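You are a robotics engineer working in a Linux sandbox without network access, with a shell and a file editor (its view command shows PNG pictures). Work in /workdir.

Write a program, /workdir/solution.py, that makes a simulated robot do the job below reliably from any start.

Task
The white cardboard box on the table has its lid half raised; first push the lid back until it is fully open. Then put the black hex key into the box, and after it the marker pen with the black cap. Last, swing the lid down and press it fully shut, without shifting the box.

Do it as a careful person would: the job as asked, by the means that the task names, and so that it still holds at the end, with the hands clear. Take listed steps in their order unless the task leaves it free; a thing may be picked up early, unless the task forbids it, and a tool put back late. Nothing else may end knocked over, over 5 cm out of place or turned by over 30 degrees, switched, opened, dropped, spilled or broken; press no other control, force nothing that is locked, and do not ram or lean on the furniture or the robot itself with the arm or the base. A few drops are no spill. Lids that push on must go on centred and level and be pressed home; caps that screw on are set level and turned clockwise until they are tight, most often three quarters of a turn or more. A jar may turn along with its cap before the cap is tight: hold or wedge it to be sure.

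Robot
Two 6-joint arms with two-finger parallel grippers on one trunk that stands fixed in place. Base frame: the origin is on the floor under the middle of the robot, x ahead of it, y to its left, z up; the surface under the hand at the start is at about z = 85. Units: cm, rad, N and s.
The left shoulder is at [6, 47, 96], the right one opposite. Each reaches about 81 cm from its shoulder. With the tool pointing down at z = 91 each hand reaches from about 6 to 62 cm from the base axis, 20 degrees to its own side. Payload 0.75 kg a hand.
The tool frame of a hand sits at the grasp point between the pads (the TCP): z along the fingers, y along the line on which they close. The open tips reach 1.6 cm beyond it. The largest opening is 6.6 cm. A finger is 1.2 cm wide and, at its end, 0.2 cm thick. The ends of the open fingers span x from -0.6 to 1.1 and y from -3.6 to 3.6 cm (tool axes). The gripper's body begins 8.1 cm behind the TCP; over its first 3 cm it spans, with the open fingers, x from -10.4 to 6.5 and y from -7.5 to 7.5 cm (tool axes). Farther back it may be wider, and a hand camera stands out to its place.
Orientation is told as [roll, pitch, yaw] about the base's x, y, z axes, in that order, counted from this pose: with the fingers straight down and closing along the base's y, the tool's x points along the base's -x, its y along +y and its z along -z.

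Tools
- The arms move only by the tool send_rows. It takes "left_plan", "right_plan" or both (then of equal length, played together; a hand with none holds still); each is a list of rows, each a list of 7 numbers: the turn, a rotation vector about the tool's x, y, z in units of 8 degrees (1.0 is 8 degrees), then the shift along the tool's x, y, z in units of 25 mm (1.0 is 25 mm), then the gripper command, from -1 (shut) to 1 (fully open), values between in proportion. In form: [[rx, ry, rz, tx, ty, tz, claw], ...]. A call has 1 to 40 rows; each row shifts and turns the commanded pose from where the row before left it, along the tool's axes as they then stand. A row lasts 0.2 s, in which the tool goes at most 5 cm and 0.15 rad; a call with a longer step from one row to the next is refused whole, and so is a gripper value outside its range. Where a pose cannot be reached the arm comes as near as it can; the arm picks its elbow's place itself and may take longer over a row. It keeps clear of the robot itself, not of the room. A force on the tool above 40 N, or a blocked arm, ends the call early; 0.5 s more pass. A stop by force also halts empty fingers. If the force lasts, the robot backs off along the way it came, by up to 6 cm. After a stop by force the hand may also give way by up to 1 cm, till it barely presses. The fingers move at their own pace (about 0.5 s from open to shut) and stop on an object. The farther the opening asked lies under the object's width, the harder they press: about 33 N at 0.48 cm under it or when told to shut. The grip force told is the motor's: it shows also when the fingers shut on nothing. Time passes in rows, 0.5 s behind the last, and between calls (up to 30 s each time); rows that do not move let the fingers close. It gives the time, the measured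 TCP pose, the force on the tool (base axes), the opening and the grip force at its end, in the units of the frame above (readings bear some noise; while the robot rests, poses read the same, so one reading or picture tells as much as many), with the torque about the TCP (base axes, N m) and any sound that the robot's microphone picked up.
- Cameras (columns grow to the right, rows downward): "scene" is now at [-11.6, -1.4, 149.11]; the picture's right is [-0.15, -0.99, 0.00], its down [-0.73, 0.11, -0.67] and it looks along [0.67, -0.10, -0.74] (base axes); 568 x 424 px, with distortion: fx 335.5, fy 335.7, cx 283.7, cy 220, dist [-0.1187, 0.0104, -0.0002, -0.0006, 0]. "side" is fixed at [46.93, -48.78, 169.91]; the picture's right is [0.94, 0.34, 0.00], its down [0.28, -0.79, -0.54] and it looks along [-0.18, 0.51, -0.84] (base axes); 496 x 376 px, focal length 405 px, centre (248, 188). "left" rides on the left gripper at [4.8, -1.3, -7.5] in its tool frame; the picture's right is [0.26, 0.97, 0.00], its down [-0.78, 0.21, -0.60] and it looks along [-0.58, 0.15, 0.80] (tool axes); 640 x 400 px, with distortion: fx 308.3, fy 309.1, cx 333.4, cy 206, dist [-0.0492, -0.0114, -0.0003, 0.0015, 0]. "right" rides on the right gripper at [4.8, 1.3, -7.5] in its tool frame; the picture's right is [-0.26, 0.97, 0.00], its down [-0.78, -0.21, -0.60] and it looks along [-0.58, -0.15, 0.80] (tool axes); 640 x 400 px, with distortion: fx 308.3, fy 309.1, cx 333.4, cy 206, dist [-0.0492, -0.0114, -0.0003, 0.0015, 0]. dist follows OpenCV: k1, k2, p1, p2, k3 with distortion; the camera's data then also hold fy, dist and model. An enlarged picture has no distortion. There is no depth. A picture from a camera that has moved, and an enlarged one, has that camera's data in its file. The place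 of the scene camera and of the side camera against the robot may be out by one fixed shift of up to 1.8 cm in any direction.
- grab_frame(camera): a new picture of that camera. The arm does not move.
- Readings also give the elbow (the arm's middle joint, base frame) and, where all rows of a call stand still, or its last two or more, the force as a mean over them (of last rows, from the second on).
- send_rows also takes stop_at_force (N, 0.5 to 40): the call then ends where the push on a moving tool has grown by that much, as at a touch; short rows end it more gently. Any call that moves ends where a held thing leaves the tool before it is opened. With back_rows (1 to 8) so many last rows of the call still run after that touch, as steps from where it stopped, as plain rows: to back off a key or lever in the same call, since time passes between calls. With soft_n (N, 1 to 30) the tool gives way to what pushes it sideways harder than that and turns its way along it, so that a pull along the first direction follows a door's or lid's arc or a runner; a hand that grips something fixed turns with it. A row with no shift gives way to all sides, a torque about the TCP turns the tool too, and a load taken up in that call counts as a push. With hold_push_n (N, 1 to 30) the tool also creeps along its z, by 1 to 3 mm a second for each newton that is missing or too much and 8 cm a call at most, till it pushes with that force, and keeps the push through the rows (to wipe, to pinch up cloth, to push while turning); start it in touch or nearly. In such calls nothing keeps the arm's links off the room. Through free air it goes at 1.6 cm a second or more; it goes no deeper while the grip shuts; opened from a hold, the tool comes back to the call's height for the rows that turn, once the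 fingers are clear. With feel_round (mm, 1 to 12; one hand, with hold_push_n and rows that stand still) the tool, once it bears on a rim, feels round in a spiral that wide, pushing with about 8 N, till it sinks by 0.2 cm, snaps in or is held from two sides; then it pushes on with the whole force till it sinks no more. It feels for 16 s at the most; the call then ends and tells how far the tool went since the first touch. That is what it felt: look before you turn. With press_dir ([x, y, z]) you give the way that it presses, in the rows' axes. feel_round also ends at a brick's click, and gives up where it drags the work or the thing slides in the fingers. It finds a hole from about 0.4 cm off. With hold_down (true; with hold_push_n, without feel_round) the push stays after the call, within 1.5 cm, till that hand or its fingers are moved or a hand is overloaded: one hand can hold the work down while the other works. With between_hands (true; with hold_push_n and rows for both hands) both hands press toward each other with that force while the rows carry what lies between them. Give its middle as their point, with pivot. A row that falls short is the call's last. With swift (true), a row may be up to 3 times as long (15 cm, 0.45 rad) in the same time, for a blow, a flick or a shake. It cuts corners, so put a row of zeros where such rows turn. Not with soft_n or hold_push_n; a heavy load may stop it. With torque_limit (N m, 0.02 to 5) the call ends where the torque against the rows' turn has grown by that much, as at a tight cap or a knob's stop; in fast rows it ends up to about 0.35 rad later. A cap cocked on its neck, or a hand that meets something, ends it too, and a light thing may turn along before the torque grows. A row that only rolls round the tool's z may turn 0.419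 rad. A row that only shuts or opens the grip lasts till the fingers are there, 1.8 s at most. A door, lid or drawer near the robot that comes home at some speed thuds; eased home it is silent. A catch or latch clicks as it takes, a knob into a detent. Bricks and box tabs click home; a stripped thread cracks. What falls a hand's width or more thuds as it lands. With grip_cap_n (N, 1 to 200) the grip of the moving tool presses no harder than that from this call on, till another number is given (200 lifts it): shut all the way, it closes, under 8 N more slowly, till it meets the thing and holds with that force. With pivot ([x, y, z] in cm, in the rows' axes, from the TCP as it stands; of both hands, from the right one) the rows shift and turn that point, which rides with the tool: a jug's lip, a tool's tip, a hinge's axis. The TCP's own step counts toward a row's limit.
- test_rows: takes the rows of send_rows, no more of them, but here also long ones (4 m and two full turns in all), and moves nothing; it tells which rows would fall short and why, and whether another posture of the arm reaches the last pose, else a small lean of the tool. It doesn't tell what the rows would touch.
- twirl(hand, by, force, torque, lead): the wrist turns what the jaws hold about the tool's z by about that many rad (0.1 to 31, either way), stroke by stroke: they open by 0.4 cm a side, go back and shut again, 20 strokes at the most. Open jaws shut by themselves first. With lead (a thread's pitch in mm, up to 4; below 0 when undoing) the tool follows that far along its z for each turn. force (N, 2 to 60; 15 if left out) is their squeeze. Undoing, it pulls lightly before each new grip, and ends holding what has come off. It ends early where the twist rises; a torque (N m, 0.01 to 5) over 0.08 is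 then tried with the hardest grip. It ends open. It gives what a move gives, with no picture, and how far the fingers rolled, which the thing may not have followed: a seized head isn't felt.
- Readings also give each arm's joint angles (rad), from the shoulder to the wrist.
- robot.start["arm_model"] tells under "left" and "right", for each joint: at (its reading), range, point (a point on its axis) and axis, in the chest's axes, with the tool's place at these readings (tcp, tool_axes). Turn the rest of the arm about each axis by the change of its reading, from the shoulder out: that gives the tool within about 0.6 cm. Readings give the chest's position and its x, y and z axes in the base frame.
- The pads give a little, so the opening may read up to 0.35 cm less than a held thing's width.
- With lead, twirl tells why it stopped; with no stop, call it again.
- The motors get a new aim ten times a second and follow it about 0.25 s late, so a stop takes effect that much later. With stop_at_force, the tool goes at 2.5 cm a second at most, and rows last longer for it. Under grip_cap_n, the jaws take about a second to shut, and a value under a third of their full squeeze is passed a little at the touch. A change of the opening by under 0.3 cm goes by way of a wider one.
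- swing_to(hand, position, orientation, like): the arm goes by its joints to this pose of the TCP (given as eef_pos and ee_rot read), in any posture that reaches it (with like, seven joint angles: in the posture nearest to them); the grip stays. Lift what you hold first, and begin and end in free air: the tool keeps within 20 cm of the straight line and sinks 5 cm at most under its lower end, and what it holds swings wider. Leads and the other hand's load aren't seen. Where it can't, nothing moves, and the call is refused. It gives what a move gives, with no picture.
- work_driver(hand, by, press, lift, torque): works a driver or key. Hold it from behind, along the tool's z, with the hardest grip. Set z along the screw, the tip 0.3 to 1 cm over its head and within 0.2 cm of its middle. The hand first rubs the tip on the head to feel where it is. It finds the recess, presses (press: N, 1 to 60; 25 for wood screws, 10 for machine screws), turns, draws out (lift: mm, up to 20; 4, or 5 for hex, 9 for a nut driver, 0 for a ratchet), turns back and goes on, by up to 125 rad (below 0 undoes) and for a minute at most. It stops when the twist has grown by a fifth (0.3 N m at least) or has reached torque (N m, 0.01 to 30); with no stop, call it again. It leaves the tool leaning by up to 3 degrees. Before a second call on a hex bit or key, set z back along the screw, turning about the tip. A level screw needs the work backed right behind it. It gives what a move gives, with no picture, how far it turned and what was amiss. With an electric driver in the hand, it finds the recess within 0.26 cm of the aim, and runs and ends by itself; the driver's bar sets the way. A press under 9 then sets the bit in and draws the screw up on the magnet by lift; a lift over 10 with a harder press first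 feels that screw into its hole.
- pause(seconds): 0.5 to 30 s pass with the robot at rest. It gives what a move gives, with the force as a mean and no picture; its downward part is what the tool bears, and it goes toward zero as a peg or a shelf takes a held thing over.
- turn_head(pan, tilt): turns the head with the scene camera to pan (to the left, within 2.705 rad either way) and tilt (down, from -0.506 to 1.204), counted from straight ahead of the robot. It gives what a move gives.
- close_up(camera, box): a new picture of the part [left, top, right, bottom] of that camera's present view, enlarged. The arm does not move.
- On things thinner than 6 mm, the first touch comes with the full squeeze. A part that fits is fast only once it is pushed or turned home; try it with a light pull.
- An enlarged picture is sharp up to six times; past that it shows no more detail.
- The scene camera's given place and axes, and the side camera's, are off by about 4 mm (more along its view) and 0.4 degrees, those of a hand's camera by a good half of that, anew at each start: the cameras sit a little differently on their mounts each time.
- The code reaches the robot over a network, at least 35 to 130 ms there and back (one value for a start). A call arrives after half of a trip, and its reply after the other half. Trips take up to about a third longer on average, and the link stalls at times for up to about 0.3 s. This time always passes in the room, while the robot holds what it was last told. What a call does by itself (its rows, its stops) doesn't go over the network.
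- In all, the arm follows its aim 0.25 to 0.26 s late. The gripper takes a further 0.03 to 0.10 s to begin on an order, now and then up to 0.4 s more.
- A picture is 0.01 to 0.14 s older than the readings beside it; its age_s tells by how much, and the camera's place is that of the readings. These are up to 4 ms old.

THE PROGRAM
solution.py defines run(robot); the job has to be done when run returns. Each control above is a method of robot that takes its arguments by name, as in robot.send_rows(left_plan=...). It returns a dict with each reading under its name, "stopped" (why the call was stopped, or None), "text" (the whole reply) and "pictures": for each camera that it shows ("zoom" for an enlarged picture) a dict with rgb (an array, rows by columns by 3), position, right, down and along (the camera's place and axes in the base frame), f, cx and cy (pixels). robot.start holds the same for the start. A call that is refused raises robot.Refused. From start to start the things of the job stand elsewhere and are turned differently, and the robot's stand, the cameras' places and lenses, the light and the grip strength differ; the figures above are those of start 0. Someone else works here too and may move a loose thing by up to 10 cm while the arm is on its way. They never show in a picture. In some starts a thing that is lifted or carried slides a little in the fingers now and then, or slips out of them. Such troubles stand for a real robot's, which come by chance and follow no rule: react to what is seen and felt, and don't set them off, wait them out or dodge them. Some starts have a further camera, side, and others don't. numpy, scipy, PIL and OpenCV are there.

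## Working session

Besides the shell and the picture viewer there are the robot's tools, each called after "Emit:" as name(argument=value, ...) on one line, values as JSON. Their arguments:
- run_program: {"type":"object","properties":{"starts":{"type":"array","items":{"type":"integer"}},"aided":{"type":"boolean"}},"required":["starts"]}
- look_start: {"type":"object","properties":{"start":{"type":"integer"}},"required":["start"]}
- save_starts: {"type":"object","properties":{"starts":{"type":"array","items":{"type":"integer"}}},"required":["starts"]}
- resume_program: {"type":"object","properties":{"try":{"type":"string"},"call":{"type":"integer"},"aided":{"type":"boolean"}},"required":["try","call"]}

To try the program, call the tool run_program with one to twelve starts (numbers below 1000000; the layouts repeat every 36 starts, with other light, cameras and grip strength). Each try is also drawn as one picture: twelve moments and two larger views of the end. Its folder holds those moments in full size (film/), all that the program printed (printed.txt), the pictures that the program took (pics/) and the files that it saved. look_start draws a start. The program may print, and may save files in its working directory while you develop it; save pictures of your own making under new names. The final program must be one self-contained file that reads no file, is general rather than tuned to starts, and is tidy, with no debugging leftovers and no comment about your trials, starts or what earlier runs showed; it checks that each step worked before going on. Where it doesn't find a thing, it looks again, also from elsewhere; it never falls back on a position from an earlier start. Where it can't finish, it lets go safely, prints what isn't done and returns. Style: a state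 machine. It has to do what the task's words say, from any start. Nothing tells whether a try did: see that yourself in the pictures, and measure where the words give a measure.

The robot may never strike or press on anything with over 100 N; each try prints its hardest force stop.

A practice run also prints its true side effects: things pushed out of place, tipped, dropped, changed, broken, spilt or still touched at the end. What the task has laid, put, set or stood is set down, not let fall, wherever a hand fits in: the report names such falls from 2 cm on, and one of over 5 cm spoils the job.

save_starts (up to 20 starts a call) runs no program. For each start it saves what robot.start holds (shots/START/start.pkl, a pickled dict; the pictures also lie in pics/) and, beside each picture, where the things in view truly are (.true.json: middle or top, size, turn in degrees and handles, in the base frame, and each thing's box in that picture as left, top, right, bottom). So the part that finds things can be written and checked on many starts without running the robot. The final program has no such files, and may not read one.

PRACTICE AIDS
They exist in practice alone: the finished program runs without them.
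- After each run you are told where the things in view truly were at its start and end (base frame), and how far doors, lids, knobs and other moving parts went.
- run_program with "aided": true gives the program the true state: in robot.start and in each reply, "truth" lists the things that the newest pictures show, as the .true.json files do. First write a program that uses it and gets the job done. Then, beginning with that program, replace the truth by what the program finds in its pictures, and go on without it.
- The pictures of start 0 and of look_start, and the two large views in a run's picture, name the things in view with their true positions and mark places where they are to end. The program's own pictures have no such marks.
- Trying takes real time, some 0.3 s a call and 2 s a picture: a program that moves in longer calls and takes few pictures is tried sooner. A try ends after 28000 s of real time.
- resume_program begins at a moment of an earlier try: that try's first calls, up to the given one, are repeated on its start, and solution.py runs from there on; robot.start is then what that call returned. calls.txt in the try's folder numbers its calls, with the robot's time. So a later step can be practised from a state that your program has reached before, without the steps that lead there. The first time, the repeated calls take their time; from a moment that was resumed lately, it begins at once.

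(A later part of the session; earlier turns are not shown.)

```bash
cd /workdir && cat src/k_job.py
```

```text
# ---------------------------------------------------------------- the scene camera

class Lookout:
    """The camera on the head, with a correction of its tilt and height once the box has shown what they are."""

    def __init__(self, robot):
        self.robot, self.change, self.view = robot, None, None
        self.least_likeness = {KEY: 0.76, PEN: 0.76}

    def face(self, pan):
        self.robot.turn_head(pan=pan, tilt=0.8)
        self.change = None

    def _corrected(self, picture):
        view = View(picture)
        return view if self.change is None else view.moved(self.change, view.position)

    def picture(self):
        self.view = self._corrected(self.robot.grab_frame(camera="scene")["pictures"]["scene"])
        return self.view

    def close_up(self, points, margin):
        window = self.view.window(points, margin)
        if window is None:
            raise Trouble("that place is out of the scene camera's sight")
        return self._corrected(self.robot.close_up(camera="scene", box=window)["pictures"]["zoom"])

    def measure_box(self, rough, expected_lid):
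        """The box from a close-up, or None if that does not bear out the rough guess."""
        def rating(fit):
            return fit.rating() + 0.5 * fit.quality + 0.03 * (abs(fit.box.lid - expected_lid) < 0.15)

        guesses = [rough]
        for lid in (expected_lid, rough.twin_lid(self.view.position)):
            if lid < Box.OPEN + 0.15 and all(abs(lid - box.lid) > 0.15 for box in guesses):
                guesses.append(rough.with_lid(lid))
        evidence = Evidence(self.close_up(np.vstack([box.to_world(box.outline(3.0)[0]) for box in guesses]), 20), rough)
        sigma = [0.6, 0.6, 0.03, 0.06] + ([0.006, 0.006, 0.006, 0, 0, 0.7] if self.change is None else [0] * 6)
        fit = max((Fit(evidence, box, sigma).search((4, 2), 400).polished(25) for box in guesses), key=rating)
        self.fit = fit
        if fit.quality < 0.4:
            return None
        if self.change is None:
            self.change = fit.change[4:]
            self.view = self.view.moved(self.change, self.view.position)
        return fit.box

    def find(self, kind, bench):
        """The thing, sought all over the table and confirmed in a close-up, or None."""
        tried, best, least = np.zeros_like(self.view.valid), None, self.least_likeness[kind]
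        for _ in range(3):
            rough = least < 0.93 and find_thing(kind, self.view, tried, bench, np.array([bench.front + 30, -14]), 48, 0.5)
            if not rough:
                break
            middle = rough.frame.position
            view = self.close_up(middle + 14 * heading(np.arange(8) * np.pi / 4), 4)
            best = find_thing(kind, view, ~view.valid, bench, middle, 18, least) or best
            least = least if best is None else best.likeness
            tried |= rough.cover(self.view, 0.8)
        return best

    def misled(self, thing):
        """Asks for a better likeness from now on, since a hand found nothing where this thing seemed to lie."""
        if thing.likeness < 0.88:
            self.least_likeness[thing.kind] = max(self.least_likeness[thing.kind], thing.likeness + 0.03)


# ---------------------------------------------------------------- the job

State = Enum("State", "START SURVEY SEARCH OPEN RAISE FETCH SET_DOWN CLOSE RECOVER FINISH END")


class Job:
    """The state machine. SURVEY checks what has been achieved and picks the next action; actions return to it."""

    ORDER = (KEY, PEN)
    FULLY_OPEN = Box.OPEN - np.radians(5)
    TRIES = {State.SURVEY: 50, State.SEARCH: 6, State.OPEN: 8, State.RAISE: 3, State.FETCH: 16, State.SET_DOWN: 18,
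             State.CLOSE: 9, State.RECOVER: 18}

    def __init__(self, robot):
        self.robot, self.lookout = robot, Lookout(robot)
        self.arms = [Arm(robot, name) for name in ("left", "right")]
        self.bench, self.kind, self.carry, self.holder = None, None, None, None
        self.opened, self.stowed, self.pressed_at, self.shut = False, [], [], False
        self.ready, self.hints, self.tries, self.trust_box = set(), {}, Counter(), False

    def run(self):
        steps = {State.START: self.start, State.SURVEY: self.survey, State.SEARCH: self.search,
                 State.OPEN: self.open_lid, State.RAISE: self.raise_lid, State.FETCH: self.fetch,
                 State.SET_DOWN: self.set_down, State.CLOSE: self.close_lid, State.RECOVER: self.recover,
                 State.FINISH: self.finish}
        state = State.START
        while state is not State.END:
            self.tries[state] += 1
            if self.tries[state] > self.TRIES.get(state, 1):
                print(f"Giving up after too many tries at {state.name}.")
                state = State.FINISH
            try:
                state = steps[state]()
            except (Trouble, self.robot.Refused) as trouble:
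                print(f"{state.name}: {trouble}")
                state = State.RECOVER

    # ---- moving about

    def travel(self, arm, goal, must=False):
        """Takes a hand to a pose by a clear way. If it must, it goes back along its trail until there is one."""
        route, gaps, cost = plan_route(self.bench, arm, goal, 1)
        if cost > 2.5:
            route, gaps, cost = plan_route(self.bench, arm, goal, 4)
        if cost >= IMPOSSIBLE / 2:
            if not must or len(arm.trail) < 2:
                raise Trouble(f"no clear way for the {arm.name} hand")
            arm.retrace(len(arm.trail) - 1)
            return self.travel(arm, goal, must)
        arm.travelled = len(arm.trail)
        for waypoint, gap, pace in zip(route, gaps, (1.6, 2.8, 1.6)):
            arm.follow(waypoint[None], pace=np.clip(0.7 * gap, 0.9, pace), rows=3 if gap < 4 else 5)
            arm.travelled = len(arm.trail)

    def park(self, arms):
        for arm in arms:
            if apart(arm.pose, arm.parking) > 4:
                self.travel(arm, arm.parking, must=True)

    def look_at(self, arm, points, distance, like=None):
        """Takes the open hand to where its camera sees these points."""
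        pose, cost = plan_look(self.bench, arm, points, distance, like)
        if cost >= IMPOSSIBLE:
            raise Trouble(f"the {arm.name} hand cannot get a view")
        self.park(other for other in self.arms if other is not arm)
        self.travel(arm, pose)
        arm.grip(WIDE)

    def look_for(self, arm, kind, middle, half, least):
        return find_thing(kind, arm.picture(), arm.behind_fingers(WIDE), self.bench, middle, half, least)

    def check_box(self):
        """Makes sure that the box still stands where it was surveyed."""
        box = self.bench.box
        fit = None if self.trust_box else find_box(self.lookout.picture(), box, [box.lid])
        if fit is not None and fit.box.apart(box) > 1.2:
            self.trust_box = True
            raise Trouble("the box seems to have been moved")

    def calibrate(self, arm, like=None):
        """Measures the arm's error by looking at the box, from a pose like the one that it is to work in."""
        box = self.bench.box
        wanted = arm.looks + (1 if arm.looks or like is None else 2)
        for attempt in range(4):
            self.look_at(arm, box.to_world(box.outline(4.0)[0]), 27 + 3 * attempt, like if arm.looks else None)
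            self.check_box()
            fit = Fit(Evidence(arm.picture(), box), box, [0, 0, 0, 0.03, *arm.uncertainty()], arm.frame.position)
            fit = fit.search().polished()
            self.fit = fit
            if fit.quality > 0.45 and fit.seen > 0.3:
                arm.learn(fit.change[4:], fit.covariance[4:, 4:])
            if arm.looks >= wanted:
                return
        raise Trouble(f"the {arm.name} camera does not show the box clearly")

    # ---- looking

    def start(self):
        """Parks the hands. One that is out beside the bench is drawn back round the bench's post first."""
        for arm in self.arms:
            pose, way = arm.pose, []
            outward = np.sign(arm.mount[1])
            if outward * (pose[1] - arm.mount[1]) > 5:
                inside = arm.mount[1] + 11 * outward
                way = [np.r_[arm.mount[0] + 9, y, pose[2:]] for y in (outward * max(abs(pose[1]), abs(inside)), inside)]
            arm.follow(np.array(way + [arm.parking]), pace=2.5, rows=5)
            arm.trail = [arm.parking]
        self.lookout.face(-0.1)
        return State.SURVEY

    def locate_box(self):
        last = self.bench and self.bench.box
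        lids = [Box.HALF_RAISED] if last is None else [last.lid]
        for pan in (None, -0.1, 0.35, -0.55):
            if pan is not None:
                self.lookout.face(pan)
                lids = np.radians([0, 40, 75, 110, 150])
            fit = find_box(self.lookout.picture(), last, lids)
            box = fit and self.lookout.measure_box(fit.box, Box.HALF_RAISED if last is None else last.lid)
            if box:
                self.trust_box &= last is not None and box.apart(last) < 1.0
                return box
        raise Trouble("the box is nowhere to be seen")

    def survey(self):
        self.park(self.arms)
        box, known = self.locate_box(), self.bench.things if self.bench else {}
        bench = Bench(box, self.lookout.view, {})
        for kind in (PEN, KEY):
            if kind not in self.stowed:
                bench.note(kind, self.lookout.find(kind, bench) or known.get(kind))
        self.bench = Bench(box, bench.view, bench.things)
        return self.next_action()

    def next_action(self):
        bench = self.bench
        is_open = bench.box.lid > self.FULLY_OPEN
        self.opened |= is_open
        waiting = [kind for kind in self.ORDER if kind not in self.stowed]
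        if not waiting:
            self.shut = self.lid_is_home()
            return State.FINISH if self.shut else State.CLOSE
        for self.kind in waiting[:1] if is_open else waiting:
            if self.kind not in bench.things:
                return State.SEARCH
            if not is_open and self.kind not in self.ready and self.must_move_first():
                return State.FETCH
        if not is_open:
            return State.OPEN
        if bench.in_box(bench.things[self.kind]):
            self.note(self.kind, bench.things[self.kind])
            return self.next_action()
        self.carry = self.plan(Box.OPEN)
        return State.RAISE if self.carry is None and self.plan(Box.UPRIGHT) else State.FETCH

    def lid_is_home(self):
        """Whether the lid lies flat, and either sank by its last few degrees under a press or withstood a second."""
        lid = np.degrees(self.bench.box.lid)
        return lid < 3.3 and (len(self.pressed_at) > 1 or any(3 < before - lid < 9 for before in self.pressed_at))

    def note(self, kind, thing):
        self.bench.note(kind, thing)
        if thing is not None and self.bench.in_box(thing):
            print(f"The {kind.name} lies in the box.")
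            self.stowed.append(kind)

    def plan(self, lid):
        """The best way to bring the present thing into the box; the more it has been moved, the more direct."""
        kind = self.kind
        return best_chain(self.bench, self.bench.things[kind], self.arms, lid, 0.3 + 0.3 * self.tries[kind] ** 2,
                          self.hints.get(kind, ()))

    def must_move_first(self):
        """Whether the open lid would be so much in the way of the present thing that it is better moved now."""
        later, box = self.plan(Box.OPEN), self.bench.box
        cost = np.inf if later is None else later.cost + 3 * box.under_open_lid(self.bench.things[self.kind].points).mean()
        self.carry = self.plan(box.lid) if cost > 3.2 else None
        if self.carry is not None and self.carry.cost < cost - 0.3:
            return True
        self.ready.add(self.kind)
        return False

    def search(self):
        """Looks with the hands' cameras where the scene camera cannot, and then over the rest of the table."""
        bench, box = self.bench, self.bench.box
        places = bench.places[1::3, 1::3]
        hidden = grow(bench.behind_box, 3)[1::3, 1::3]
        near = np.min([length(places - arm.mount) for arm in self.arms], axis=0) < 74
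        inside = box.outside(box.to_local(places)) < -0.5
        zones = [inside] if self.opened else []
        zones += [hidden & ~inside & near]
        zones += [bench.bare[1::3, 1::3] & near & (np.abs(places[..., 1] - y) < 14) for y in (-14, -40, 12)]
        for zone in zones:
            points = places[zone] + 0.4 * UP
            for _ in range(2):
                if len(points) < 6:
                    break
                arm = min(self.arms, key=lambda arm: plan_look(bench, arm, points, 30)[1])
                if not arm.looks:
                    self.calibrate(arm)
                self.look_at(arm, points, 30)
                thing = self.look_for(arm, self.kind, points.mean(axis=0), 32, 0.7 if zone is inside else 0.8)
                if thing is not None:
                    self.note(self.kind, thing)
                    return State.SURVEY
                points = points[~sees(box, arm, arm.frame, points)]
        print(f"The {self.kind.name} was not found.")
        return State.RAISE if box.lid > self.FULLY_OPEN else State.SURVEY

    # ---- the lid

    def push_lid(self, ends):
        stroke = plan_stroke(self.bench, self.arms, ends)
        if stroke is None or stroke.cost >= IMPOSSIBLE:
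            raise Trouble("no hand can get at the lid")
        arm, path = stroke.arm, stroke.path()
        self.stroke = stroke
        if not (stroke.pressing and arm.looks):
            self.calibrate(arm, path[len(path) // 2])
        arm.grip(stroke.opening)
        self.travel(arm, path[0])
        self.check_box()
        arm.settle(path[0], 0.4)
        arm.follow(path[1:2])
        if arm.settle(path[1]) > 0.8:
            raise Trouble(f"the {arm.name} hand does not get to the lid")
        self.bench.box = self.bench.box.with_lid(Box.OPEN if stroke.end == Box.TOPPLED else stroke.end)
        arm.follow(path[2:-2 - stroke.pressing], pace=0.5)
        if stroke.pressing:
            self.pressed_at.append(np.degrees(stroke.box.lid))
            arm.press_down(3.0 * len(self.pressed_at), 2.5)
        arm.follow(path[-2:])
        self.trust_box = False
        return State.SURVEY

    def open_lid(self):
        """The lid runs on to its stop once it leans far enough back; a push against the stop would tip the box."""
        lid = self.bench.box.lid
        return self.push_lid([Box.TOPPLED, (lid + Box.TOPPLED) / 2] if lid < np.radians(120) else [Box.OPEN])

    def raise_lid(self):
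        """Stands the lid up for the while, to get at a thing that has come to lie under it."""
        self.ready.discard(self.kind)
        return self.push_lid([Box.UPRIGHT])

    def close_lid(self):
        lid = np.degrees(self.bench.box.lid)
        ends = [65, 100, 125] if lid > 95 else [0, 35]
        return self.push_lid([np.radians(end) for end in ends if end == 0 or end < lid - 12])

    # ---- the key and the pen

    def fetch(self):
        bench, kind, carry = self.bench, self.kind, self.carry
        if carry is None:
            raise Trouble(f"no way found to carry the {kind.name}")
        arm, expected = carry.legs[0][0], bench.things[kind]
        if len(carry.legs) == 1 or not arm.looks:
            self.calibrate(arm, carry.put[0] if len(carry.legs) == 1 else None)
        self.look_at(arm, expected.surroundings(), 20, carry.pick[0])
        thing = self.look_for(arm, kind, expected.frame.position, 20, 0.78)
        bench.note(kind, thing)
        if thing is None:
            self.lookout.misled(expected)
        if thing is None or length(thing.points - expected.points).max() > 3.5:
            raise Trouble(f"the {kind.name} is not where it was")
        carry = plan_carry(bench, thing, carry.legs, carry.numbers)
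        if carry.cost >= IMPOSSIBLE:
            raise Trouble(f"the {kind.name} cannot be picked up as planned")
        arm.grip(approach_opening(kind))
        self.travel(arm, carry.pick[-1])
        self.carry = carry._replace(pick=self.line_up(arm, thing, carry))
        self.pick_up(arm, thing)
        return State.SET_DOWN

    def line_up(self, arm, thing, carry):
        """The poses of the pick, turned and moved sideways to where the hovering hand's camera shows the thing."""
        arm.settle(carry.pick[-1], 0.4)
        seen = find_again(thing, arm.picture(), arm.behind_fingers(approach_opening(thing.kind)), self.bench)
        if seen is None:
            raise Trouble(f"the {thing.kind.name} is no longer under the hand")
        before, now = (each.frame @ grip_frame(thing, carry.grip) for each in (thing, seen))
        across = unit(now.axes[:, 1] * (1, 1, 0))
        return carry.pick + np.r_[across * (across @ (now.position - before.position)), wrap(seen.yaw - thing.yaw), 0, 0]

    def pick_up(self, arm, thing):
        kind, poses = thing.kind, self.carry.pick
        if not self.lower(arm, poses):
            raise Trouble(f"the {arm.name} hand does not get down to the table")
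        arm.grip(release_opening(kind))
        arm.press_down(2.0, 1.0)
        arm.grip(0.0)
        if not max(0.1, 2 * kind.radius - 0.7) < arm.opening < 2 * kind.radius + 0.5:
            arm.grip(approach_opening(kind))
            raise Trouble(f"the fingers missed the {kind.name}")
        self.holder = arm
        self.bench.note(kind, None)
        arm.load = np.c_[grip_frame(thing, self.carry.grip).to_local(thing.core), np.full(len(thing.core), kind.radius)]
        arm.follow(poses[1:], pace=0.8)

    @staticmethod
    def lower(arm, poses):
        """Comes down along these poses (lowest first); tells whether a fingertip then rests lightly on the table."""
        arm.follow(poses[:0:-1], pace=0.8)
        if arm.settle(poses[1]) > 1.0:
            return False
        arm.follow((poses[:1] + poses[1:2]) / 2)
        arm.press_down(2.0, 2.4)
        return abs(arm.height()) < 0.9

    def set_down(self):
        arm, kind, carry = self.holder, self.kind, self.carry
        poses, into_box = carry.put, len(carry.legs) == 1
        self.travel(arm, poses[-1])
        self.check_box()
        if arm.opening < 0.1:
            raise Trouble(f"the {kind.name} is no longer in the hand")
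        arm.settle(poses[-1], 0.3)
        if into_box:
            arm.follow(poses[-2::-1])
        if not (arm.settle(poses[0], 0.4) < 1.0 if into_box else self.lower(arm, poses)):
            raise Trouble(f"the {arm.name} hand does not get down with the {kind.name}")
        self.let_go()
        self.bench.note(kind, carry.spot)
        arm.follow(poses[1:])
        self.trust_box = False
        if into_box:
            self.look_at(arm, carry.spot.surroundings(), 24, poses[0])
            self.note(kind, self.look_for(arm, kind, self.bench.box.origin, 14, 0.68))
        else:
            self.tries[kind] += 1
            self.hints[kind] = carry.numbers[-5:]
        return State.SURVEY

    def let_go(self):
        arm, self.holder = self.holder, None
        arm.load = arm.load[:0]
        arm.grip(release_opening(self.kind))

    # ---- when things go wrong, and the end

    def recover(self):
        """Backs out of a step that has failed, and lays a thing that is still held back where it was taken from."""
        if self.bench is None:
            return State.SURVEY if self.tries[State.SURVEY] else State.FINISH
        if self.holder is not None and self.holder.opening < 0.1:
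            self.let_go()
        for arm in self.arms:
            if len(arm.trail) > arm.travelled or apart(arm.pose, arm.trail[-1]) > 4:
                arm.retrace(arm.travelled)
        if self.holder is not None:
            arm, poses = self.holder, self.carry.pick
            self.travel(arm, poses[-1], must=True)
            self.lower(arm, poses)
            self.let_go()
            arm.follow(poses[1:])
        return State.SURVEY

    def finish(self):
        """Frees and clears the hands, and tells how far the job has got."""
        try:
            if self.bench is not None:
                self.recover()
                self.park(self.arms)
        except (Trouble, self.robot.Refused) as trouble:
            print(f"FINISH: {trouble}")
        missing = ["opening the lid"] * (not self.opened)
        missing += [f"putting the {kind.name} into the box" for kind in self.ORDER if kind not in self.stowed]
        missing += ["pressing the lid shut"] * (not self.shut)
        print("Not done: " + ", ".join(missing) + "." if missing else "Done: key and pen are in the box, its lid is shut.")
        return State.END


def run(robot):
    Job(robot).run()
```

```bash
cd /workdir && cat src/g_arm.py
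```

```text
# ---------------------------------------------------------------- the arms
#
# A tool pose is six numbers: the TCP, a yaw about the vertical, and then a lean of the fingers toward x and y.

POINTING_DOWN = np.diag([-1.0, 1.0, -1.0])
TIP = np.array([0.2, 0.0, 1.6])
WIDE = 6.6


def tool_frame(poses):
    leaning = rot(stack(poses[..., 5], -poses[..., 4], 0.0))
    return Frame(poses[..., :3], leaning @ about(UP, poses[..., 3]) @ POINTING_DOWN)


def shifted(poses, shift):
    return poses + np.concatenate([shift, np.zeros_like(shift)], axis=-1)


def apart(first, second):
    return length((first - second) * (1, 1, 1, 8, 15, 15))


def between(first, last, count):
    """Evenly spaced poses after the first, up to the last."""
    return first[..., None, :] + (np.arange(1, count + 1) / count)[:, None] * (last - first)[..., None, :]


def finger_balls(opening, side):
    """Balls (x, y, z, radius) that fill one finger, in the tool frame."""
    # Sections along z: least and greatest x, inner and outer face from the pad's plane.
    sections = np.array([(-7.5, -2.1, 2.1, 0.5, 2.7), (-5.0, -2.85, 2.95, 0.45, 2.7),
                         (-3.3, -2.2, 2.4, 0.3, 2.4), (1.6, -0.35, 0.75, 0.0, 0.2)])
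    balls = []
    for z in (1.48, 1.1, 0.6, 0.0, -0.7, -1.5, -2.4, -3.3, -4.2, -5.1, -6.5):
        low, high, inner, outer = (np.interp(z, sections[:, 0], sections[:, k]) for k in range(1, 5))
        radius = min((outer - inner) / 2, 0.7)
        for y in (inner + radius, outer - radius) if outer - inner > 1.6 else ((inner + outer) / 2,):
            for x in np.linspace(low + radius, high - radius, 2 if z > -1 else 3):
                balls.append((x, side * (opening / 2 + y), z, radius))
    return np.array(balls)


def body_balls():
    """Balls that fill the rail, the cameras and the wrist, in the tool frame."""
    rail = [(x, y, -8.5, 1.0) for x in (-1.3, 1.3) for y in np.linspace(-6.6, 6.6, 10)]
    cameras = [(5.2, y, -8.6, 1.25) for y in (-1.3, 1.3)] + [(3.2, 0, -8.7, 1.2), (-3.3, 0, -9.6, 1.4)]
    cameras += [(-5.3, 0, -11.5, 1.8), (-8.0, -0.8, -11.3, 2.5), (-8.0, 0.8, -11.3, 2.5), (-9.6, 0, -10.0, 1.2)]
    wrist = [(0, y, -9.8, 1.6) for y in (-5.6, 5.6)] + [(-1.0, 0, -11.8, 2.8), (-0.5, 0, -15.5, 3.6), (0, 0, -19.5, 3.8)]
    return np.array(rail + cameras + wrist)


def hand_balls(opening):
    return np.vstack([finger_balls(opening, -1), finger_balls(opening, 1), body_balls()])


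class Reach:
    """The geometry of an arm with its elbow up."""

    def __init__(self, model, chest):
        points = np.array(model["point"]) + chest
        self.shoulder = points[1]
        self.upper, self.fore = length(points[3] - points[1]), length(points[5] - points[3])
        self.hand = length(np.array(model["tcp"]) + chest - points[5])
        self.range = np.array(model["range"])

    def bearing(self, positions):
        return np.arctan2(positions[..., 1] - self.shoulder[1], positions[..., 0] - self.shoulder[0])

    def poses(self, frame):
        """Frames as tool poses, with the yaw that the wrist would take."""
        fingers = frame.axes[..., 2]
        lean = unit(fingers[..., :2]) * np.arccos(np.clip(-fingers[..., 2:], -1, 1))
        upright = rot(stack(-lean[..., 1], lean[..., 0], 0.0)) @ frame.axes @ POINTING_DOWN
        about_right = self.bearing(frame.position - self.hand * fingers) - self.wrist_angles(frame)[2]
        yaw = about_right + wrap(np.arctan2(upright[..., 1, 0], upright[..., 0, 0]) - about_right)
        return np.concatenate([frame.position, yaw[..., None], lean], axis=-1)

    def raised(self, poses, rise, back, lean=0.0, aside=0.0, lean_aside=0.0):
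        """Poses lifted, drawn toward the shoulder and leaned away from it, and the like to the side."""
        x, y, _ = np.moveaxis(heading(self.bearing(poses)), -1, 0)
        return poses + stack(-back * x - aside * y, -back * y + aside * x, rise, 0.0,
                             lean * x - lean_aside * y, lean * y + lean_aside * x)

    def joints(self, frame):
        """The wrist's place, the forearm's direction and the shoulder's level axis."""
        wrist = frame.position - self.hand * frame.axes[..., 2]
        span, bearing = wrist - self.shoulder, self.bearing(wrist)
        distance = length(span)
        cosine = (self.fore ** 2 + distance ** 2 - self.upper ** 2) / (2 * self.fore * distance)
        slope = np.arctan2(length(span[..., :2]), span[..., 2]) + np.arccos(np.clip(cosine, -1, 1))
        fore = np.sin(slope)[..., None] * heading(bearing) + np.cos(slope)[..., None] * UP
        return wrist, fore, heading(bearing + np.pi / 2)

    def wrist_angles(self, frame):
        """The forearm's roll, the wrist's bend and the tool's roll."""
        _, fore, side = self.joints(frame)
        x, y, fingers = np.moveaxis(frame.axes, -1, 0)
        bend_axis = np.cross(fore, fingers)
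        return (np.arctan2(dot(np.cross(side, bend_axis), fore), dot(side, bend_axis)),
                np.arccos(np.clip(dot(fore, fingers), -1, 1)), np.arctan2(dot(bend_axis, x), dot(bend_axis, y)))

    def slack(self, path):
        """Room left along paths before the nearest limit, in cm of reach or like amounts of turn."""
        span = path.position - self.hand * path.axes[..., 2] - self.shoulder
        fore_roll, bend, tool_roll = self.wrist_angles(path)
        turns = [self.range[5, 1] - 0.03 - bend, bend - 0.3, 1.3 - np.abs(fore_roll),
                 self.range[6, 1] - 0.1 - np.abs(np.unwrap(tool_roll))]
        stretch = np.minimum(self.upper + self.fore - 1.0 - length(span), length(span[..., :2]) - 12.0)
        return np.minimum(stretch, 20 * np.min(turns, axis=0))

    def filled(self, frame, balls):
        """Centres and radii of balls that ride on the tool, followed by some along the forearm."""
        wrist, fore, _ = self.joints(frame)
        steps = np.linspace(4.0, self.fore, 7)
        forearm = wrist[..., None, :] - steps[:, None] * fore[..., None, :]
        return np.concatenate([frame.to_world(balls[:, :3]), forearm], axis=-2), np.r_[balls[:, 3], np.full(7, 3.0)]

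    def levers(self, frame):
        """How the tool turns with each of the five joint axes, and shifts with the arm's mount (6 by 7)."""
        _, fore, side = self.joints(frame)
        fingers, levers = frame.axes[:, 2], np.zeros((6, 7))
        levers[:3, :5] = np.transpose([UP, side, fore, unit(np.cross(fore, fingers)), fingers])
        levers[3:5, 5:] = np.eye(2)
        return levers


class Arm:
    """Moves one arm along tool poses, steering by its readings and by what it has learnt about their error.

    The readings tell the TCP's place well, but for the shift of the scene camera's frame, and its turn less well.
    """

    ROW_TURN, ROW_SHIFT = np.radians(8), 2.5
    DOUBT = np.diag(np.array([0.02, 0.03, 0.03, 0.03, 0.025, 1.1, 1.1]) ** 2)
    SCATTER = np.diag(np.array([0.005, 0.005, 0.005, 0.15, 0.15, 0.4]) ** 2)

    def __init__(self, robot, name):
        self.robot, self.name = robot, name
        self.reach = Reach(robot.start["arm_model"][name], np.array(robot.start["chest position"]))
        self.mount = self.reach.shoulder
        self.offsets, self.doubt, self.looks = np.zeros(7), self.DOUBT, 0
        self.claw, self.load = 1.0, np.zeros((0, 4))
        self.trail, self.travelled = [], 1
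        self.read(robot.start)
        self.eye = View(robot.start["pictures"][name]).carried(self.reading.inverse())

    @functools.cache
    def behind_fingers(self, opening):
        """The part of the camera's picture that shows nothing but the fingers."""
        fingers = np.vstack([finger_balls(opening, -1), finger_balls(opening, 1)])
        masks = [self.eye.cover(finger[:, :3], finger[:, 3]) for finger in np.split(fingers, 2)]
        return np.any([shrink(grow(mask, 20), 12) for mask in masks], axis=0) | ~self.eye.valid

    def read(self, reply):
        axes = Rotation.from_euler("xyz", reply[self.name + "_ee_rot"]).as_matrix() @ POINTING_DOWN
        self.reading, self.opening = Frame(reply[self.name + "_eef_pos"], axes), reply[self.name + "_opening"]
        self.reply = reply

    @property
    def error(self):
        return self.reach.levers(self.reading) @ self.offsets

    @property
    def frame(self):
        error = self.error
        return Frame(self.reading.position + error[3:], rot(error[:3]) @ self.reading.axes)

    @property
    def pose(self):
        return self.reach.poses(self.frame)

    @property
    def parking(self):
        return np.r_[self.mount + (22, 0, 20), 0, 0, 0]

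    def balls(self):
        return np.vstack([hand_balls(self.opening), self.load])

    def uncertainty(self):
        """Standard deviations of the tool's turn and shift."""
        levers = self.reach.levers(self.frame)
        return np.sqrt(np.diag(levers @ (self.doubt + 0.06 * self.DOUBT) @ levers.T + self.SCATTER))

    def learn(self, change, covariance):
        """Takes in a turn and shift of the tool that a picture showed, as offsets of the joints and the mount."""
        levers = self.reach.levers(self.frame)
        doubt = self.doubt + 0.03 * self.DOUBT
        gain = doubt @ levers.T @ np.linalg.inv(levers @ doubt @ levers.T + 4 * covariance + self.SCATTER)
        self.offsets, self.doubt = self.offsets + gain @ change, doubt - gain @ levers @ doubt
        self.reach.shoulder = self.mount + self.error[3:]
        self.looks += 1

    def picture(self):
        picture = self.robot.grab_frame(camera=self.name)["pictures"][self.name]
        return View(picture).moved(self.error, self.reading.position)

    def send(self, rows, **options):
        rows = [[*map(float, row), self.claw] for row in rows]
        self.read(self.robot.send_rows(**{self.name + "_plan": rows}, **options))
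        if self.reply["stopped"]:
            raise Trouble(f"the {self.name} arm stopped: {self.reply['stopped']}")

    def rows_through(self, poses):
        """Rows that lead from where the tool is through these poses."""
        error, frames = self.error, tool_frame(np.vstack([self.pose, poses]))
        axes = rot(-error[:3]) @ frames.axes
        back = axes[:-1].swapaxes(-1, -2)
        turns = Rotation.from_matrix(back @ axes[1:]).as_rotvec()
        return np.c_[turns / self.ROW_TURN, apply(back, np.diff(frames.position, axis=0)) / self.ROW_SHIFT]

    @staticmethod
    def steps(first, last, pace):
        change = last - first
        turn = (abs(change[3]) + length(change[4:])) / min(0.13, 0.05 + 0.04 * pace)
        return between(first, last, max(1, int(np.ceil(max(length(change[:3]) / pace, turn)))))

    def follow(self, waypoints, pace=0.6, rows=3):
        """Goes through the waypoints at this many cm a row, making up for its lag every so many rows."""
        corners = np.vstack([self.pose, waypoints])
        path = np.vstack([self.steps(first, last, pace) for first, last in zip(corners, corners[1:])])
        for piece in np.array_split(path, int(np.ceil(len(path) / rows))):
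            self.send(self.rows_through(np.vstack([self.steps(self.pose, piece[0], 1.2 * pace), piece[1:]])))
            if length(self.pose[:3] - piece[-1, :3]) > 4.0:
                raise Trouble(f"the {self.name} arm fell short of its path")
        for pose in waypoints:
            been_there = [apart(pose, earlier) < 0.5 for earlier in self.trail] + [True]
            self.trail[been_there.index(True):] = [pose]

    def retrace(self, keep):
        """Goes back along the trail, its way from the parking place without loops, till so many waypoints are left."""
        self.follow(np.array(self.trail[min(keep, len(self.trail)) - 1:][::-1]), pace=0.8)

    def settle(self, pose, tolerance=0.2):
        """Nudges the tool onto a pose; gives how far off it stays."""
        for _ in range(4):
            miss = pose - self.pose
            if length(miss[:3]) < tolerance and length(miss[3:]) < 0.1 * tolerance + 0.01:
                break
            self.send(self.rows_through(self.steps(self.pose, pose, 0.8)))
        return length(pose[:3] - self.pose[:3])

    def grip(self, opening):
        self.claw = float(np.clip(2 * opening / WIDE - 1, -1, 1))
        if abs(opening - self.opening) > 0.15:
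            self.send(np.zeros((4, 6)))

    def press_down(self, force, seconds):
        """Creeps straight down until the tool bears with this force."""
        direction = [float(part) for part in -UP @ self.reading.axes]
        self.send(np.zeros((int(5 * seconds), 6)), hold_push_n=force, press_dir=direction)

    def height(self):
        """How far the lower fingertip is above the table."""
        return height_of(self.frame, hand_balls(self.opening))
```

```bash
cd /workdir && cat src/h_plan.py
```

```text
# ---------------------------------------------------------------- planning: ways and looks

def reach_cost(arm, frames):
    return strain(arm.reach.slack(frames).min(axis=-1), 0.5, 5.0, 1.2)


def drop_risk(bench, x, height):
    """The cost of carrying a thing for a cm: should it slip, it bounces about as far as it falls."""
    return 0.001 * height + 0.06 * np.exp(np.minimum((bench.edge - x) / np.maximum(0.9 * height, 1.0), 1.0))


def plan_route(bench, arm, goal, effort):
    """Three waypoints from where the hand is to a pose, the least gap on the way to each, and the route's cost."""
    start, balls, loaded = arm.pose, arm.balls(), len(arm.load) > 0
    near_end = np.linspace(0.15, 1, 7)[:, None] ** 1.6

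    def margins(poses):
        frames = tool_frame(poses)
        height = height_of(frames, balls)
        gaps = np.minimum(bench.room(*arm.reach.filled(frames, balls)), 1.5 * (height - 1.5) if loaded else 0.5 * height)
        return gaps, arm.reach.slack(frames)

    def path_of(numbers):
        first, second = arm.reach.raised(start, *numbers.T[:5]), arm.reach.raised(goal, *numbers.T[5:])
        return np.concatenate([start + near_end * (first - start)[:, None], between(first, second, count),
                               goal + near_end[-2::-1] * (second - goal)[:, None]], axis=1)

    def cost(numbers):
        path = path_of(numbers)
        gap, slack = margins(path)
        needed = np.minimum(*(min(0.6 * end, end - 0.3) + 0.08 * length(path[..., :3] - pose[:3])
                              for end, pose in zip(end_gaps, (start, goal))))
        spare = gap - np.minimum(needed, 1.8)
        toll = 0.012 + loaded * drop_risk(bench, path[:, 1:, 0], path[:, 1:, 2] - TABLE)
        return (strain(spare.min(axis=1), 0.0, 2.0, 0.6) + 1.5 * np.exp(-0.5 * np.maximum(spare, 0)).mean(axis=1)
                + strain(slack.min(axis=1), least_slack, least_slack + 2, 0.5)
                + (toll * apart(path[:, 1:], path[:, :-1])).sum(axis=1))

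    end_gaps, end_slacks = np.squeeze(margins(np.array([[start], [goal]])))
    least_slack = min(0.5, end_slacks.min() - 0.3)
    count = 6 + int(length(goal[:3] - start[:3]) / 2.5 + 4 * abs(goal[3] - start[3]))
    bounds = [(0, 24), (-4, 24), (-0.3, 0.6), (-12, 12), (-0.4, 0.4)] * 2
    numbers, total = optimise(cost, bounds, 400 * effort, np.zeros(10), rounds=10)
    path = path_of(numbers[None])[0]
    gaps = [part.min() for part in np.split(margins(path)[0], [7, 7 + count])]
    return np.array([path[6], path[6 + count], goal]), gaps, total


def sees(box, arm, frames, points):
    """Which points the camera of the open hand sees from these frames."""
    hidden = arm.eye.lookup(arm.behind_fingers(WIDE), arm.eye.project(frames.to_local(points)), True)
    return ~hidden & ~box.hides(box.to_local(points), box.to_local(frames.to_world(arm.eye.position[None])))


def plan_look(bench, arm, points, distance, like=None):
    """A pose from which the open hand's camera sees most of these points, not unlike a given one, and its cost."""
    eye, middle = arm.eye, points.mean(axis=0)
    balls, bearing = hand_balls(WIDE), arm.reach.bearing(middle)
    turn, keep_turn = (np.array([bearing, 0, 0]), 0.05) if like is None else (like[3:], 0.35)

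    def poses(numbers):
        turned = np.c_[np.zeros((len(numbers), 3)), numbers[:, :3]]
        spot = eye.position + numbers[:, 5:] * unit(eye.rays(numbers[:, 3:5]))
        return shifted(turned, middle - apply(tool_frame(turned).axes, spot))

    def cost(numbers):
        frames = tool_frame(poses(numbers))
        seen, sight = sees(bench.box, arm, frames, points), unit(frames.to_world(eye.position[None])[:, 0] - middle)
        gap = np.minimum(bench.room(*arm.reach.filled(frames, balls)), height_of(frames, balls))
        return (4 * (1 - seen.mean(axis=1)) + 1.5 * (1 - sight[:, 2])
                + 0.8 * np.abs(numbers[:, 5] / distance - 1) + keep_turn * np.abs(numbers[:, 0] - turn[0])
                + 0.5 * length(numbers[:, 1:3] - turn[1:]) + reach_cost(arm, frames[:, None])
                + strain(gap, 2.5 if arm.looks else 4.5, 6.5, 0.4))

    bounds = [(bearing - 2.8, bearing + 2.8), (-1, 1), (-1, 1), (0.2 * eye.width, 0.8 * eye.width),
              (0.1 * eye.height, 0.8 * eye.height), (0.9 * distance, 55)]
    numbers, total = optimise(cost, bounds, 2000)
    return arm.reach.poses(tool_frame(poses(numbers[None])[0])), total


# ---------------------------------------------------------------- planning: the lid

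class Stroke:
    """One push that swings the lid from one angle to another, with the shut fingers or one of the open ones.

    Its nine numbers: the tool's yaw and lean, the fingertip's place along and out from the hinge, and how much the
    yaw, the lean and the latter change on the way.
    """

    STAND_OFF, DRAW_BACK = 1.6, 4.0

    def __init__(self, bench, arm, end, finger):
        self.bench, self.box, self.arm, self.end = bench, bench.box, arm, end
        self.pressing = end == 0
        self.start = max(self.box.lid, np.radians(12)) if self.pressing else self.box.lid
        self.side = 1 if end > self.start else -1
        self.opening = WIDE if finger else 0.0
        self.tip = TIP + finger * WIDE / 2 * LEFT
        self.pusher = np.vstack([finger_balls(self.opening, side) for side in (-1, 1) if side != -finger])
        self.balls = np.vstack([self.pusher, body_balls()] + ([finger_balls(WIDE, -finger)] if finger else []))
        bearing = arm.reach.bearing(self.box.origin)
        places = [(-4, 4), (9.2, 9.7)] if self.pressing else [(-8.6, 8.6), (5.5, 9.7)]
        bounds = [(bearing - 2.8, bearing + 2.8), (-1.1, 1.1), (-1.1, 1.1), *places,
                  (-0.6, 0.6), (-0.6, 0.6), (-0.6, 0.6), (0, 0) if self.pressing else (-2, 2)]
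        self.numbers, self.cost = optimise(self._cost, bounds, 1600)

    def _touch(self, along, out, off):
        """How far the finger's balls must stand back from the lid to just touch it."""
        radii = self.pusher[:, 3]
        beyond = np.maximum(np.abs(along) - Box.HALF_LENGTH, 0) ** 2 + np.maximum(out - Box.LID, 0) ** 2
        flap = Box.FLAP * (out > Box.LID - 0.6) * (self.side > 0)
        back = flap - self.side * off + np.sqrt(np.maximum(radii ** 2 - beyond, 0))
        return np.where(beyond < radii ** 2, back, -4.0).max(axis=-1)

    def _poses(self, numbers, count):
        """The poses from hovering before the push to hovering after it, their lid angles, and the contact's slant."""
        shares = np.linspace(0, 1, count)[:, None]
        lids = self.start + shares[:, 0] * (self.end - self.start)
        now = numbers[:, None, :5] + shares * np.insert(numbers[:, None, 5:], 3, 0, axis=-1)
        turned = np.concatenate([np.zeros(now.shape[:2] + (3,)), now[..., :3]], axis=-1)
        axes = tool_frame(turned).axes
        outward, inner = Box.lid_axes(lids)
        away = self.side * inner @ self.box.axes.T
        place = self.box.to_world(Box.HINGE + now[..., 3:4] * AHEAD + now[..., 4:] * outward) - apply(axes, self.tip)
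        local = self.box.to_local(Frame(place, axes).to_world(self.pusher[:, :3])).astype(np.float32)
        along, out, off = self.box.from_lid(local, np.float32(lids[:, None]))
        back = self._touch(along, out, off)
        slant = np.max([np.abs(self._touch(along + a, out + b, off) - back) for a, b in ((1, 0), (-1, 0), (0, 1), (0, -1))],
                       axis=(0, 2))
        pushing = shifted(turned, place + back[..., None] * away)
        ready = shifted(pushing[:, [0, -1]], self.STAND_OFF * away[[0, -1]])
        hover = shifted(ready, -self.DRAW_BACK * axes[:, [0, -1]][..., 2])
        poses = np.concatenate([hover[:, :1], ready[:, :1], pushing, ready[:, 1:], hover[:, 1:]], axis=1)
        return poses, np.pad(lids, 2, "edge"), slant

    def _cost(self, numbers):
        poses, lids, slant = self._poses(numbers, 3 + int(abs(self.end - self.start) / 0.3))
        frames = tool_frame(poses)
        to_lid, to_rest = self.bench.gaps(*self.arm.reach.filled(frames, self.balls), lids[:, None])
        to_lid[:, 1:-1, :len(self.pusher)] = np.inf
        to_rest[:, :, :len(self.pusher)] += 0.6 * self.pressing
        gap = np.minimum(np.minimum(to_lid, to_rest).min(axis=-1), height_of(frames, self.balls)).min(axis=-1)
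        leverage = np.minimum(numbers[:, 4], numbers[:, 4] + numbers[:, 8])
        lean = length(poses[..., 4:])
        return (strain(gap, 0.9, 2.6) + strain(-slant, -1.3, 0.0, 1.5) + strain(leverage, 5.0, 10.0, 0.4)
                + reach_cost(self.arm, frames) + 0.1 * length(numbers[:, 5:8]) + 0.15 * lean.max(axis=1) ** 2
                + self.pressing * (0.04 * np.abs(numbers[:, 3]) + 0.7 * lean[:, -1] ** 2))

    def path(self):
        poses, _, _ = self._poses(self.numbers[None], 2 + int(abs(self.end - self.start) / 0.09))
        return self.arm.reach.poses(tool_frame(poses[0]))


def plan_stroke(bench, arms, ends):
    """The best push toward the first of these lid angles, or if that is awkward toward a later one."""
    best = None
    for rank, end in enumerate(ends):
        for finger in (0,) if end == 0 else (0, 1, -1):
            for arm in arms:
                if length(bench.box.origin - arm.mount) < 86:
                    stroke = Stroke(bench, arm, end, finger)
                    stroke.cost += 0.35 * rank
                    best = stroke if best is None or stroke.cost < best.cost else best
            if best is not None and best.cost < 0.75 + 0.35 * rank:
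                return best
    return best


# ---------------------------------------------------------------- planning: the key and the pen
#
# A grip is four numbers: how far along a handle, the tool's pitch and roll against it, and a choice of the handle
# and of which way round the hand is.

def grip_bounds(kind):
    return [(0, 1), (-0.65, 0.65), (-kind.most_roll, kind.most_roll), (0, 2 * len(kind.handles) - 0.01)]


def grip_frame(thing, grips):
    """The tool's frame in the thing's, with a fingertip just down on the table."""
    share, pitch, roll, choice = np.moveaxis(grips, -1, 0)
    handle, radius = thing.kind.handles[choice.astype(int) // 2] * (1, thing.side, 1), thing.kind.radius
    along = handle[..., 1, :] - handle[..., 0, :]
    axes = (about(UP, np.arctan2(along[..., 1], along[..., 0])) @ about(AHEAD, roll) @ about(LEFT, pitch)
            @ about(UP, np.pi * np.floor(choice)) @ POINTING_DOWN)
    x, y, z = np.moveaxis(np.abs(axes[..., 2, :]), -1, 0)
    depth = TIP[2] - (radius - 0.55 * x - (radius + 0.2) * y) / z
    return Frame(handle[..., 0, :] + share[..., None] * along - apply(axes, stack(TIP[0], 0.0, depth)), axes)


def grip_cost(kind, grips):
    share, pitch, roll, choice = grips.T[:4]
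    return 0.7 * (share - 0.7) ** 2 + 0.7 * (pitch / 0.65) ** 2 + 0.9 * (roll / kind.most_roll) ** 2 + choice // 2


def approach_opening(kind):
    return 2 * kind.radius + 2.0


def release_opening(kind):
    return 2 * kind.radius + 0.7


def handling(bench, arm, thing, lying, grip, hovering, opening, lid):
    """A straight move between a hover and gripping the thing as it lies: its poses, and the hand's and thing's gaps."""
    down = arm.reach.poses(lying @ grip)
    poses = np.concatenate([down[:, None], between(down, arm.reach.raised(down, *hovering), 4)], axis=1)
    frames = tool_frame(poses)
    hand_gap = bench.room(*arm.reach.filled(frames, hand_balls(opening)), lid, thing.kind)
    carried = (frames @ grip.inverse()[:, None]).to_world(thing.core)
    return poses, frames, carried, hand_gap, bench.room(carried, thing.kind.radius, lid, thing.kind)


def table_move(bench, arm, thing, lying, grips, back, lid):
    """Picking the thing from the table or setting it down there: the poses from the table up, and the cost."""
    kind = thing.kind
    poses, frames, _, hand_gap, thing_gap = handling(bench, arm, thing, lying, grip_frame(thing, grips), (4.5, back),
                                                     approach_opening(kind), lid)
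    squeeze = np.minimum(thing_gap.min(axis=1) - np.minimum(thing_gap[:, 0], 1.5), 0)
    return poses, (strain(hand_gap.min(axis=1), 0.4, 2.0) + reach_cost(arm, frames) + 0.02 * np.abs(back)
                   + strain(height_of(frames[:, 0], body_balls()), 1.5, 4.0) - squeeze
                   + strain(frames[:, 0].to_world(TIP[None])[:, 0, 0] - bench.edge, 0.7, 3.5))


def box_move(bench, arm, thing, grips, numbers):
    """Setting the thing down in the open box: the poses from the floor up, where it comes to lie, and the cost."""
    kind, box = thing.kind, bench.box
    x, y, yaw, pitch, roll, lift, *hovering = numbers.T
    grip = grip_frame(thing, grips)
    axes = about(UP, box.yaw + yaw) @ about(AHEAD, roll) @ about(LEFT, pitch)
    resting = Frame(box.to_world(stack(x, y, Box.FLOOR)), axes)
    lowest = np.minimum(height_of(resting, np.c_[thing.core, np.full(len(thing.core), kind.radius)]),
                        height_of(resting @ grip, hand_balls(release_opening(kind))))
    rise = Box.FLOOR + lift - lowest
    poses, frames, carried, hand_gap, thing_gap = handling(bench, arm, thing, resting.shifted(rise[:, None] * UP), grip,
                                                           hovering, release_opening(kind), Box.OPEN)
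    fall = carried[:, 0, :, 2].mean(axis=1) - TABLE - Box.FLOOR - kind.radius
    inside = -box.outside(box.to_local(carried[:, 0])).max(axis=1) - kind.radius
    over_rim = np.minimum(carried[:, -1, :, 2].min(axis=1) - TABLE - kind.radius,
                          height_of(frames[:, -1], hand_balls(0.0))) - Box.HEIGHT
    cost = (0.3 * fall ** 2 + strain(-fall, -4.0, -3.0) + strain(hand_gap.min(axis=1), 0.45, 1.8, 1.3)
            + strain(np.minimum(thing_gap.min(axis=1), inside), 0.6, 2.8) + strain(over_rim, 1.2, 2.2, 0.2)
            + reach_cost(arm, frames) + 0.02 * np.abs(hovering[1]) + 0.4 * np.abs(hovering[2]) + 0.2 * np.abs(roll))
    return poses, resting, cost


Carry = namedtuple("Carry", "cost legs grip pick put spot numbers")
BACK = (-2.0, 4.0)


def plan_carry(bench, thing, legs, seed=()):
    """The first of the carries that take the thing into the box.

    Each leg is an arm and the lid's angle at the time. The last leg ends in the box; any before it end on the table,
    where the next leg's arm can pick the thing up. The numbers begin with this grip and end with that arm's.
    """
    kind, (arm, lid) = thing.kind, legs[0]

    def into_box(grips, numbers):
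        put, resting, cost = box_move(bench, arm, thing, grips, numbers)
        return put, resting, cost, 0.0

    def onto_table(grips, numbers):
        (x, y, yaw, back), onward = numbers.T[:4], numbers[:, 4:]
        lying = Frame(stack(x, y, TABLE + kind.radius), about(UP, yaw))
        put, cost = table_move(bench, arm, thing, lying, grips, back, lid)
        _, onward_cost = table_move(bench, legs[1][0], thing, lying, onward[:, :4], onward[:, 4], legs[1][1])
        points = lying.to_world(thing.core)
        bare = np.minimum(bench.bare_around(points, kind), bench.box.outside(bench.box.to_local(points)) - 1.0)
        cost = cost + strain(bare.min(axis=1) - kind.radius, 0.3, 3.5, 0.7) + 25 * drop_risk(bench, x, 11.0) - 0.4
        return put, lying, cost, onward_cost + 1.5 * grip_cost(kind, onward)

    def rate(numbers):
        grips = numbers[:, :4]
        pick, pick_cost = table_move(bench, arm, thing, thing.frame, grips, numbers[:, 4], lid)
        put, lying, cost, later = (onto_table if legs[1:] else into_box)(grips, numbers[:, 5:])
        return cost + pick_cost + grip_cost(kind, grips), later, pick, put, lying

    bounds = grip_bounds(kind) + [BACK]
    if legs[1:]:
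        bounds += [(bench.front + 1, 62), (-35, 35), (-4.0, 4.0), BACK, *grip_bounds(kind), BACK]
    else:
        bounds += [(-4.5, 4.5), (-2.5, 2.5), (-np.pi / 2, 1.5 * np.pi), (-0.3, 0.3), (-0.5, 0.5), (0.5, 3.5),
                   (8.0, 13.0), (-2.0, 7.0), (-0.1, 0.4)]
    numbers, _ = optimise(lambda pool: sum(rate(pool)[:2]), bounds, 3200, seed, rounds=20)
    cost, _, pick, put, lying = rate(numbers[None])
    spot = Thing(kind, *lying.position[0, :2], np.arctan2(*lying.axes[0, 1::-1, 0]), thing.side)
    return Carry(cost[0], legs, numbers[:4], pick[0], put[0], spot, numbers)


def plan_chain(bench, thing, legs, seed, budget):
    """The first carry, with the cost of all the legs; planning stops where the budget is spent."""
    carry = plan_carry(bench, thing, legs, seed)
    if carry.cost >= IMPOSSIBLE:
        return carry._replace(cost=np.inf)
    if len(legs) == 1 or carry.cost >= budget:
        return carry
    onward = plan_chain(bench, carry.spot, legs[1:], carry.numbers[-5:], budget - carry.cost)
    return carry._replace(cost=carry.cost + onward.cost)


def best_chain(bench, thing, arms, lid, detour, seed):
    """The best way into the box, or None. With the lid not yet open, it begins with a move on the table.

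    Every stop on the table adds the detour to the cost.
    """
    def nearest_first(place, most):
        near = [arm for arm in arms if length(place - arm.mount) < most]
        return sorted(near, key=lambda arm: length(place - arm.mount))

    takers, pickers = nearest_first(bench.box.origin, 76), nearest_first(thing.frame.position, 78)
    chains = [[(arm, lid)] for arm in pickers if arm in takers and lid == Box.OPEN]
    chains += [[(arm, lid), (taker, Box.OPEN)] for taker in takers for arm in pickers]
    chains += [[(arm, lid), (taker, lid), (taker, Box.OPEN)] for taker in takers[:1] for arm in pickers
               if arm is not taker and lid != Box.OPEN]
    best, least = None, np.inf
    for legs in chains:
        extra = detour * (len(legs) - 1)
        if least > extra + 0.7 * len(legs) + 0.5:
            carry = plan_chain(bench, thing, legs, seed, least - extra)
            if carry.cost + extra < least:
                least = carry.cost + extra
                best = carry._replace(cost=least)
    return best
```

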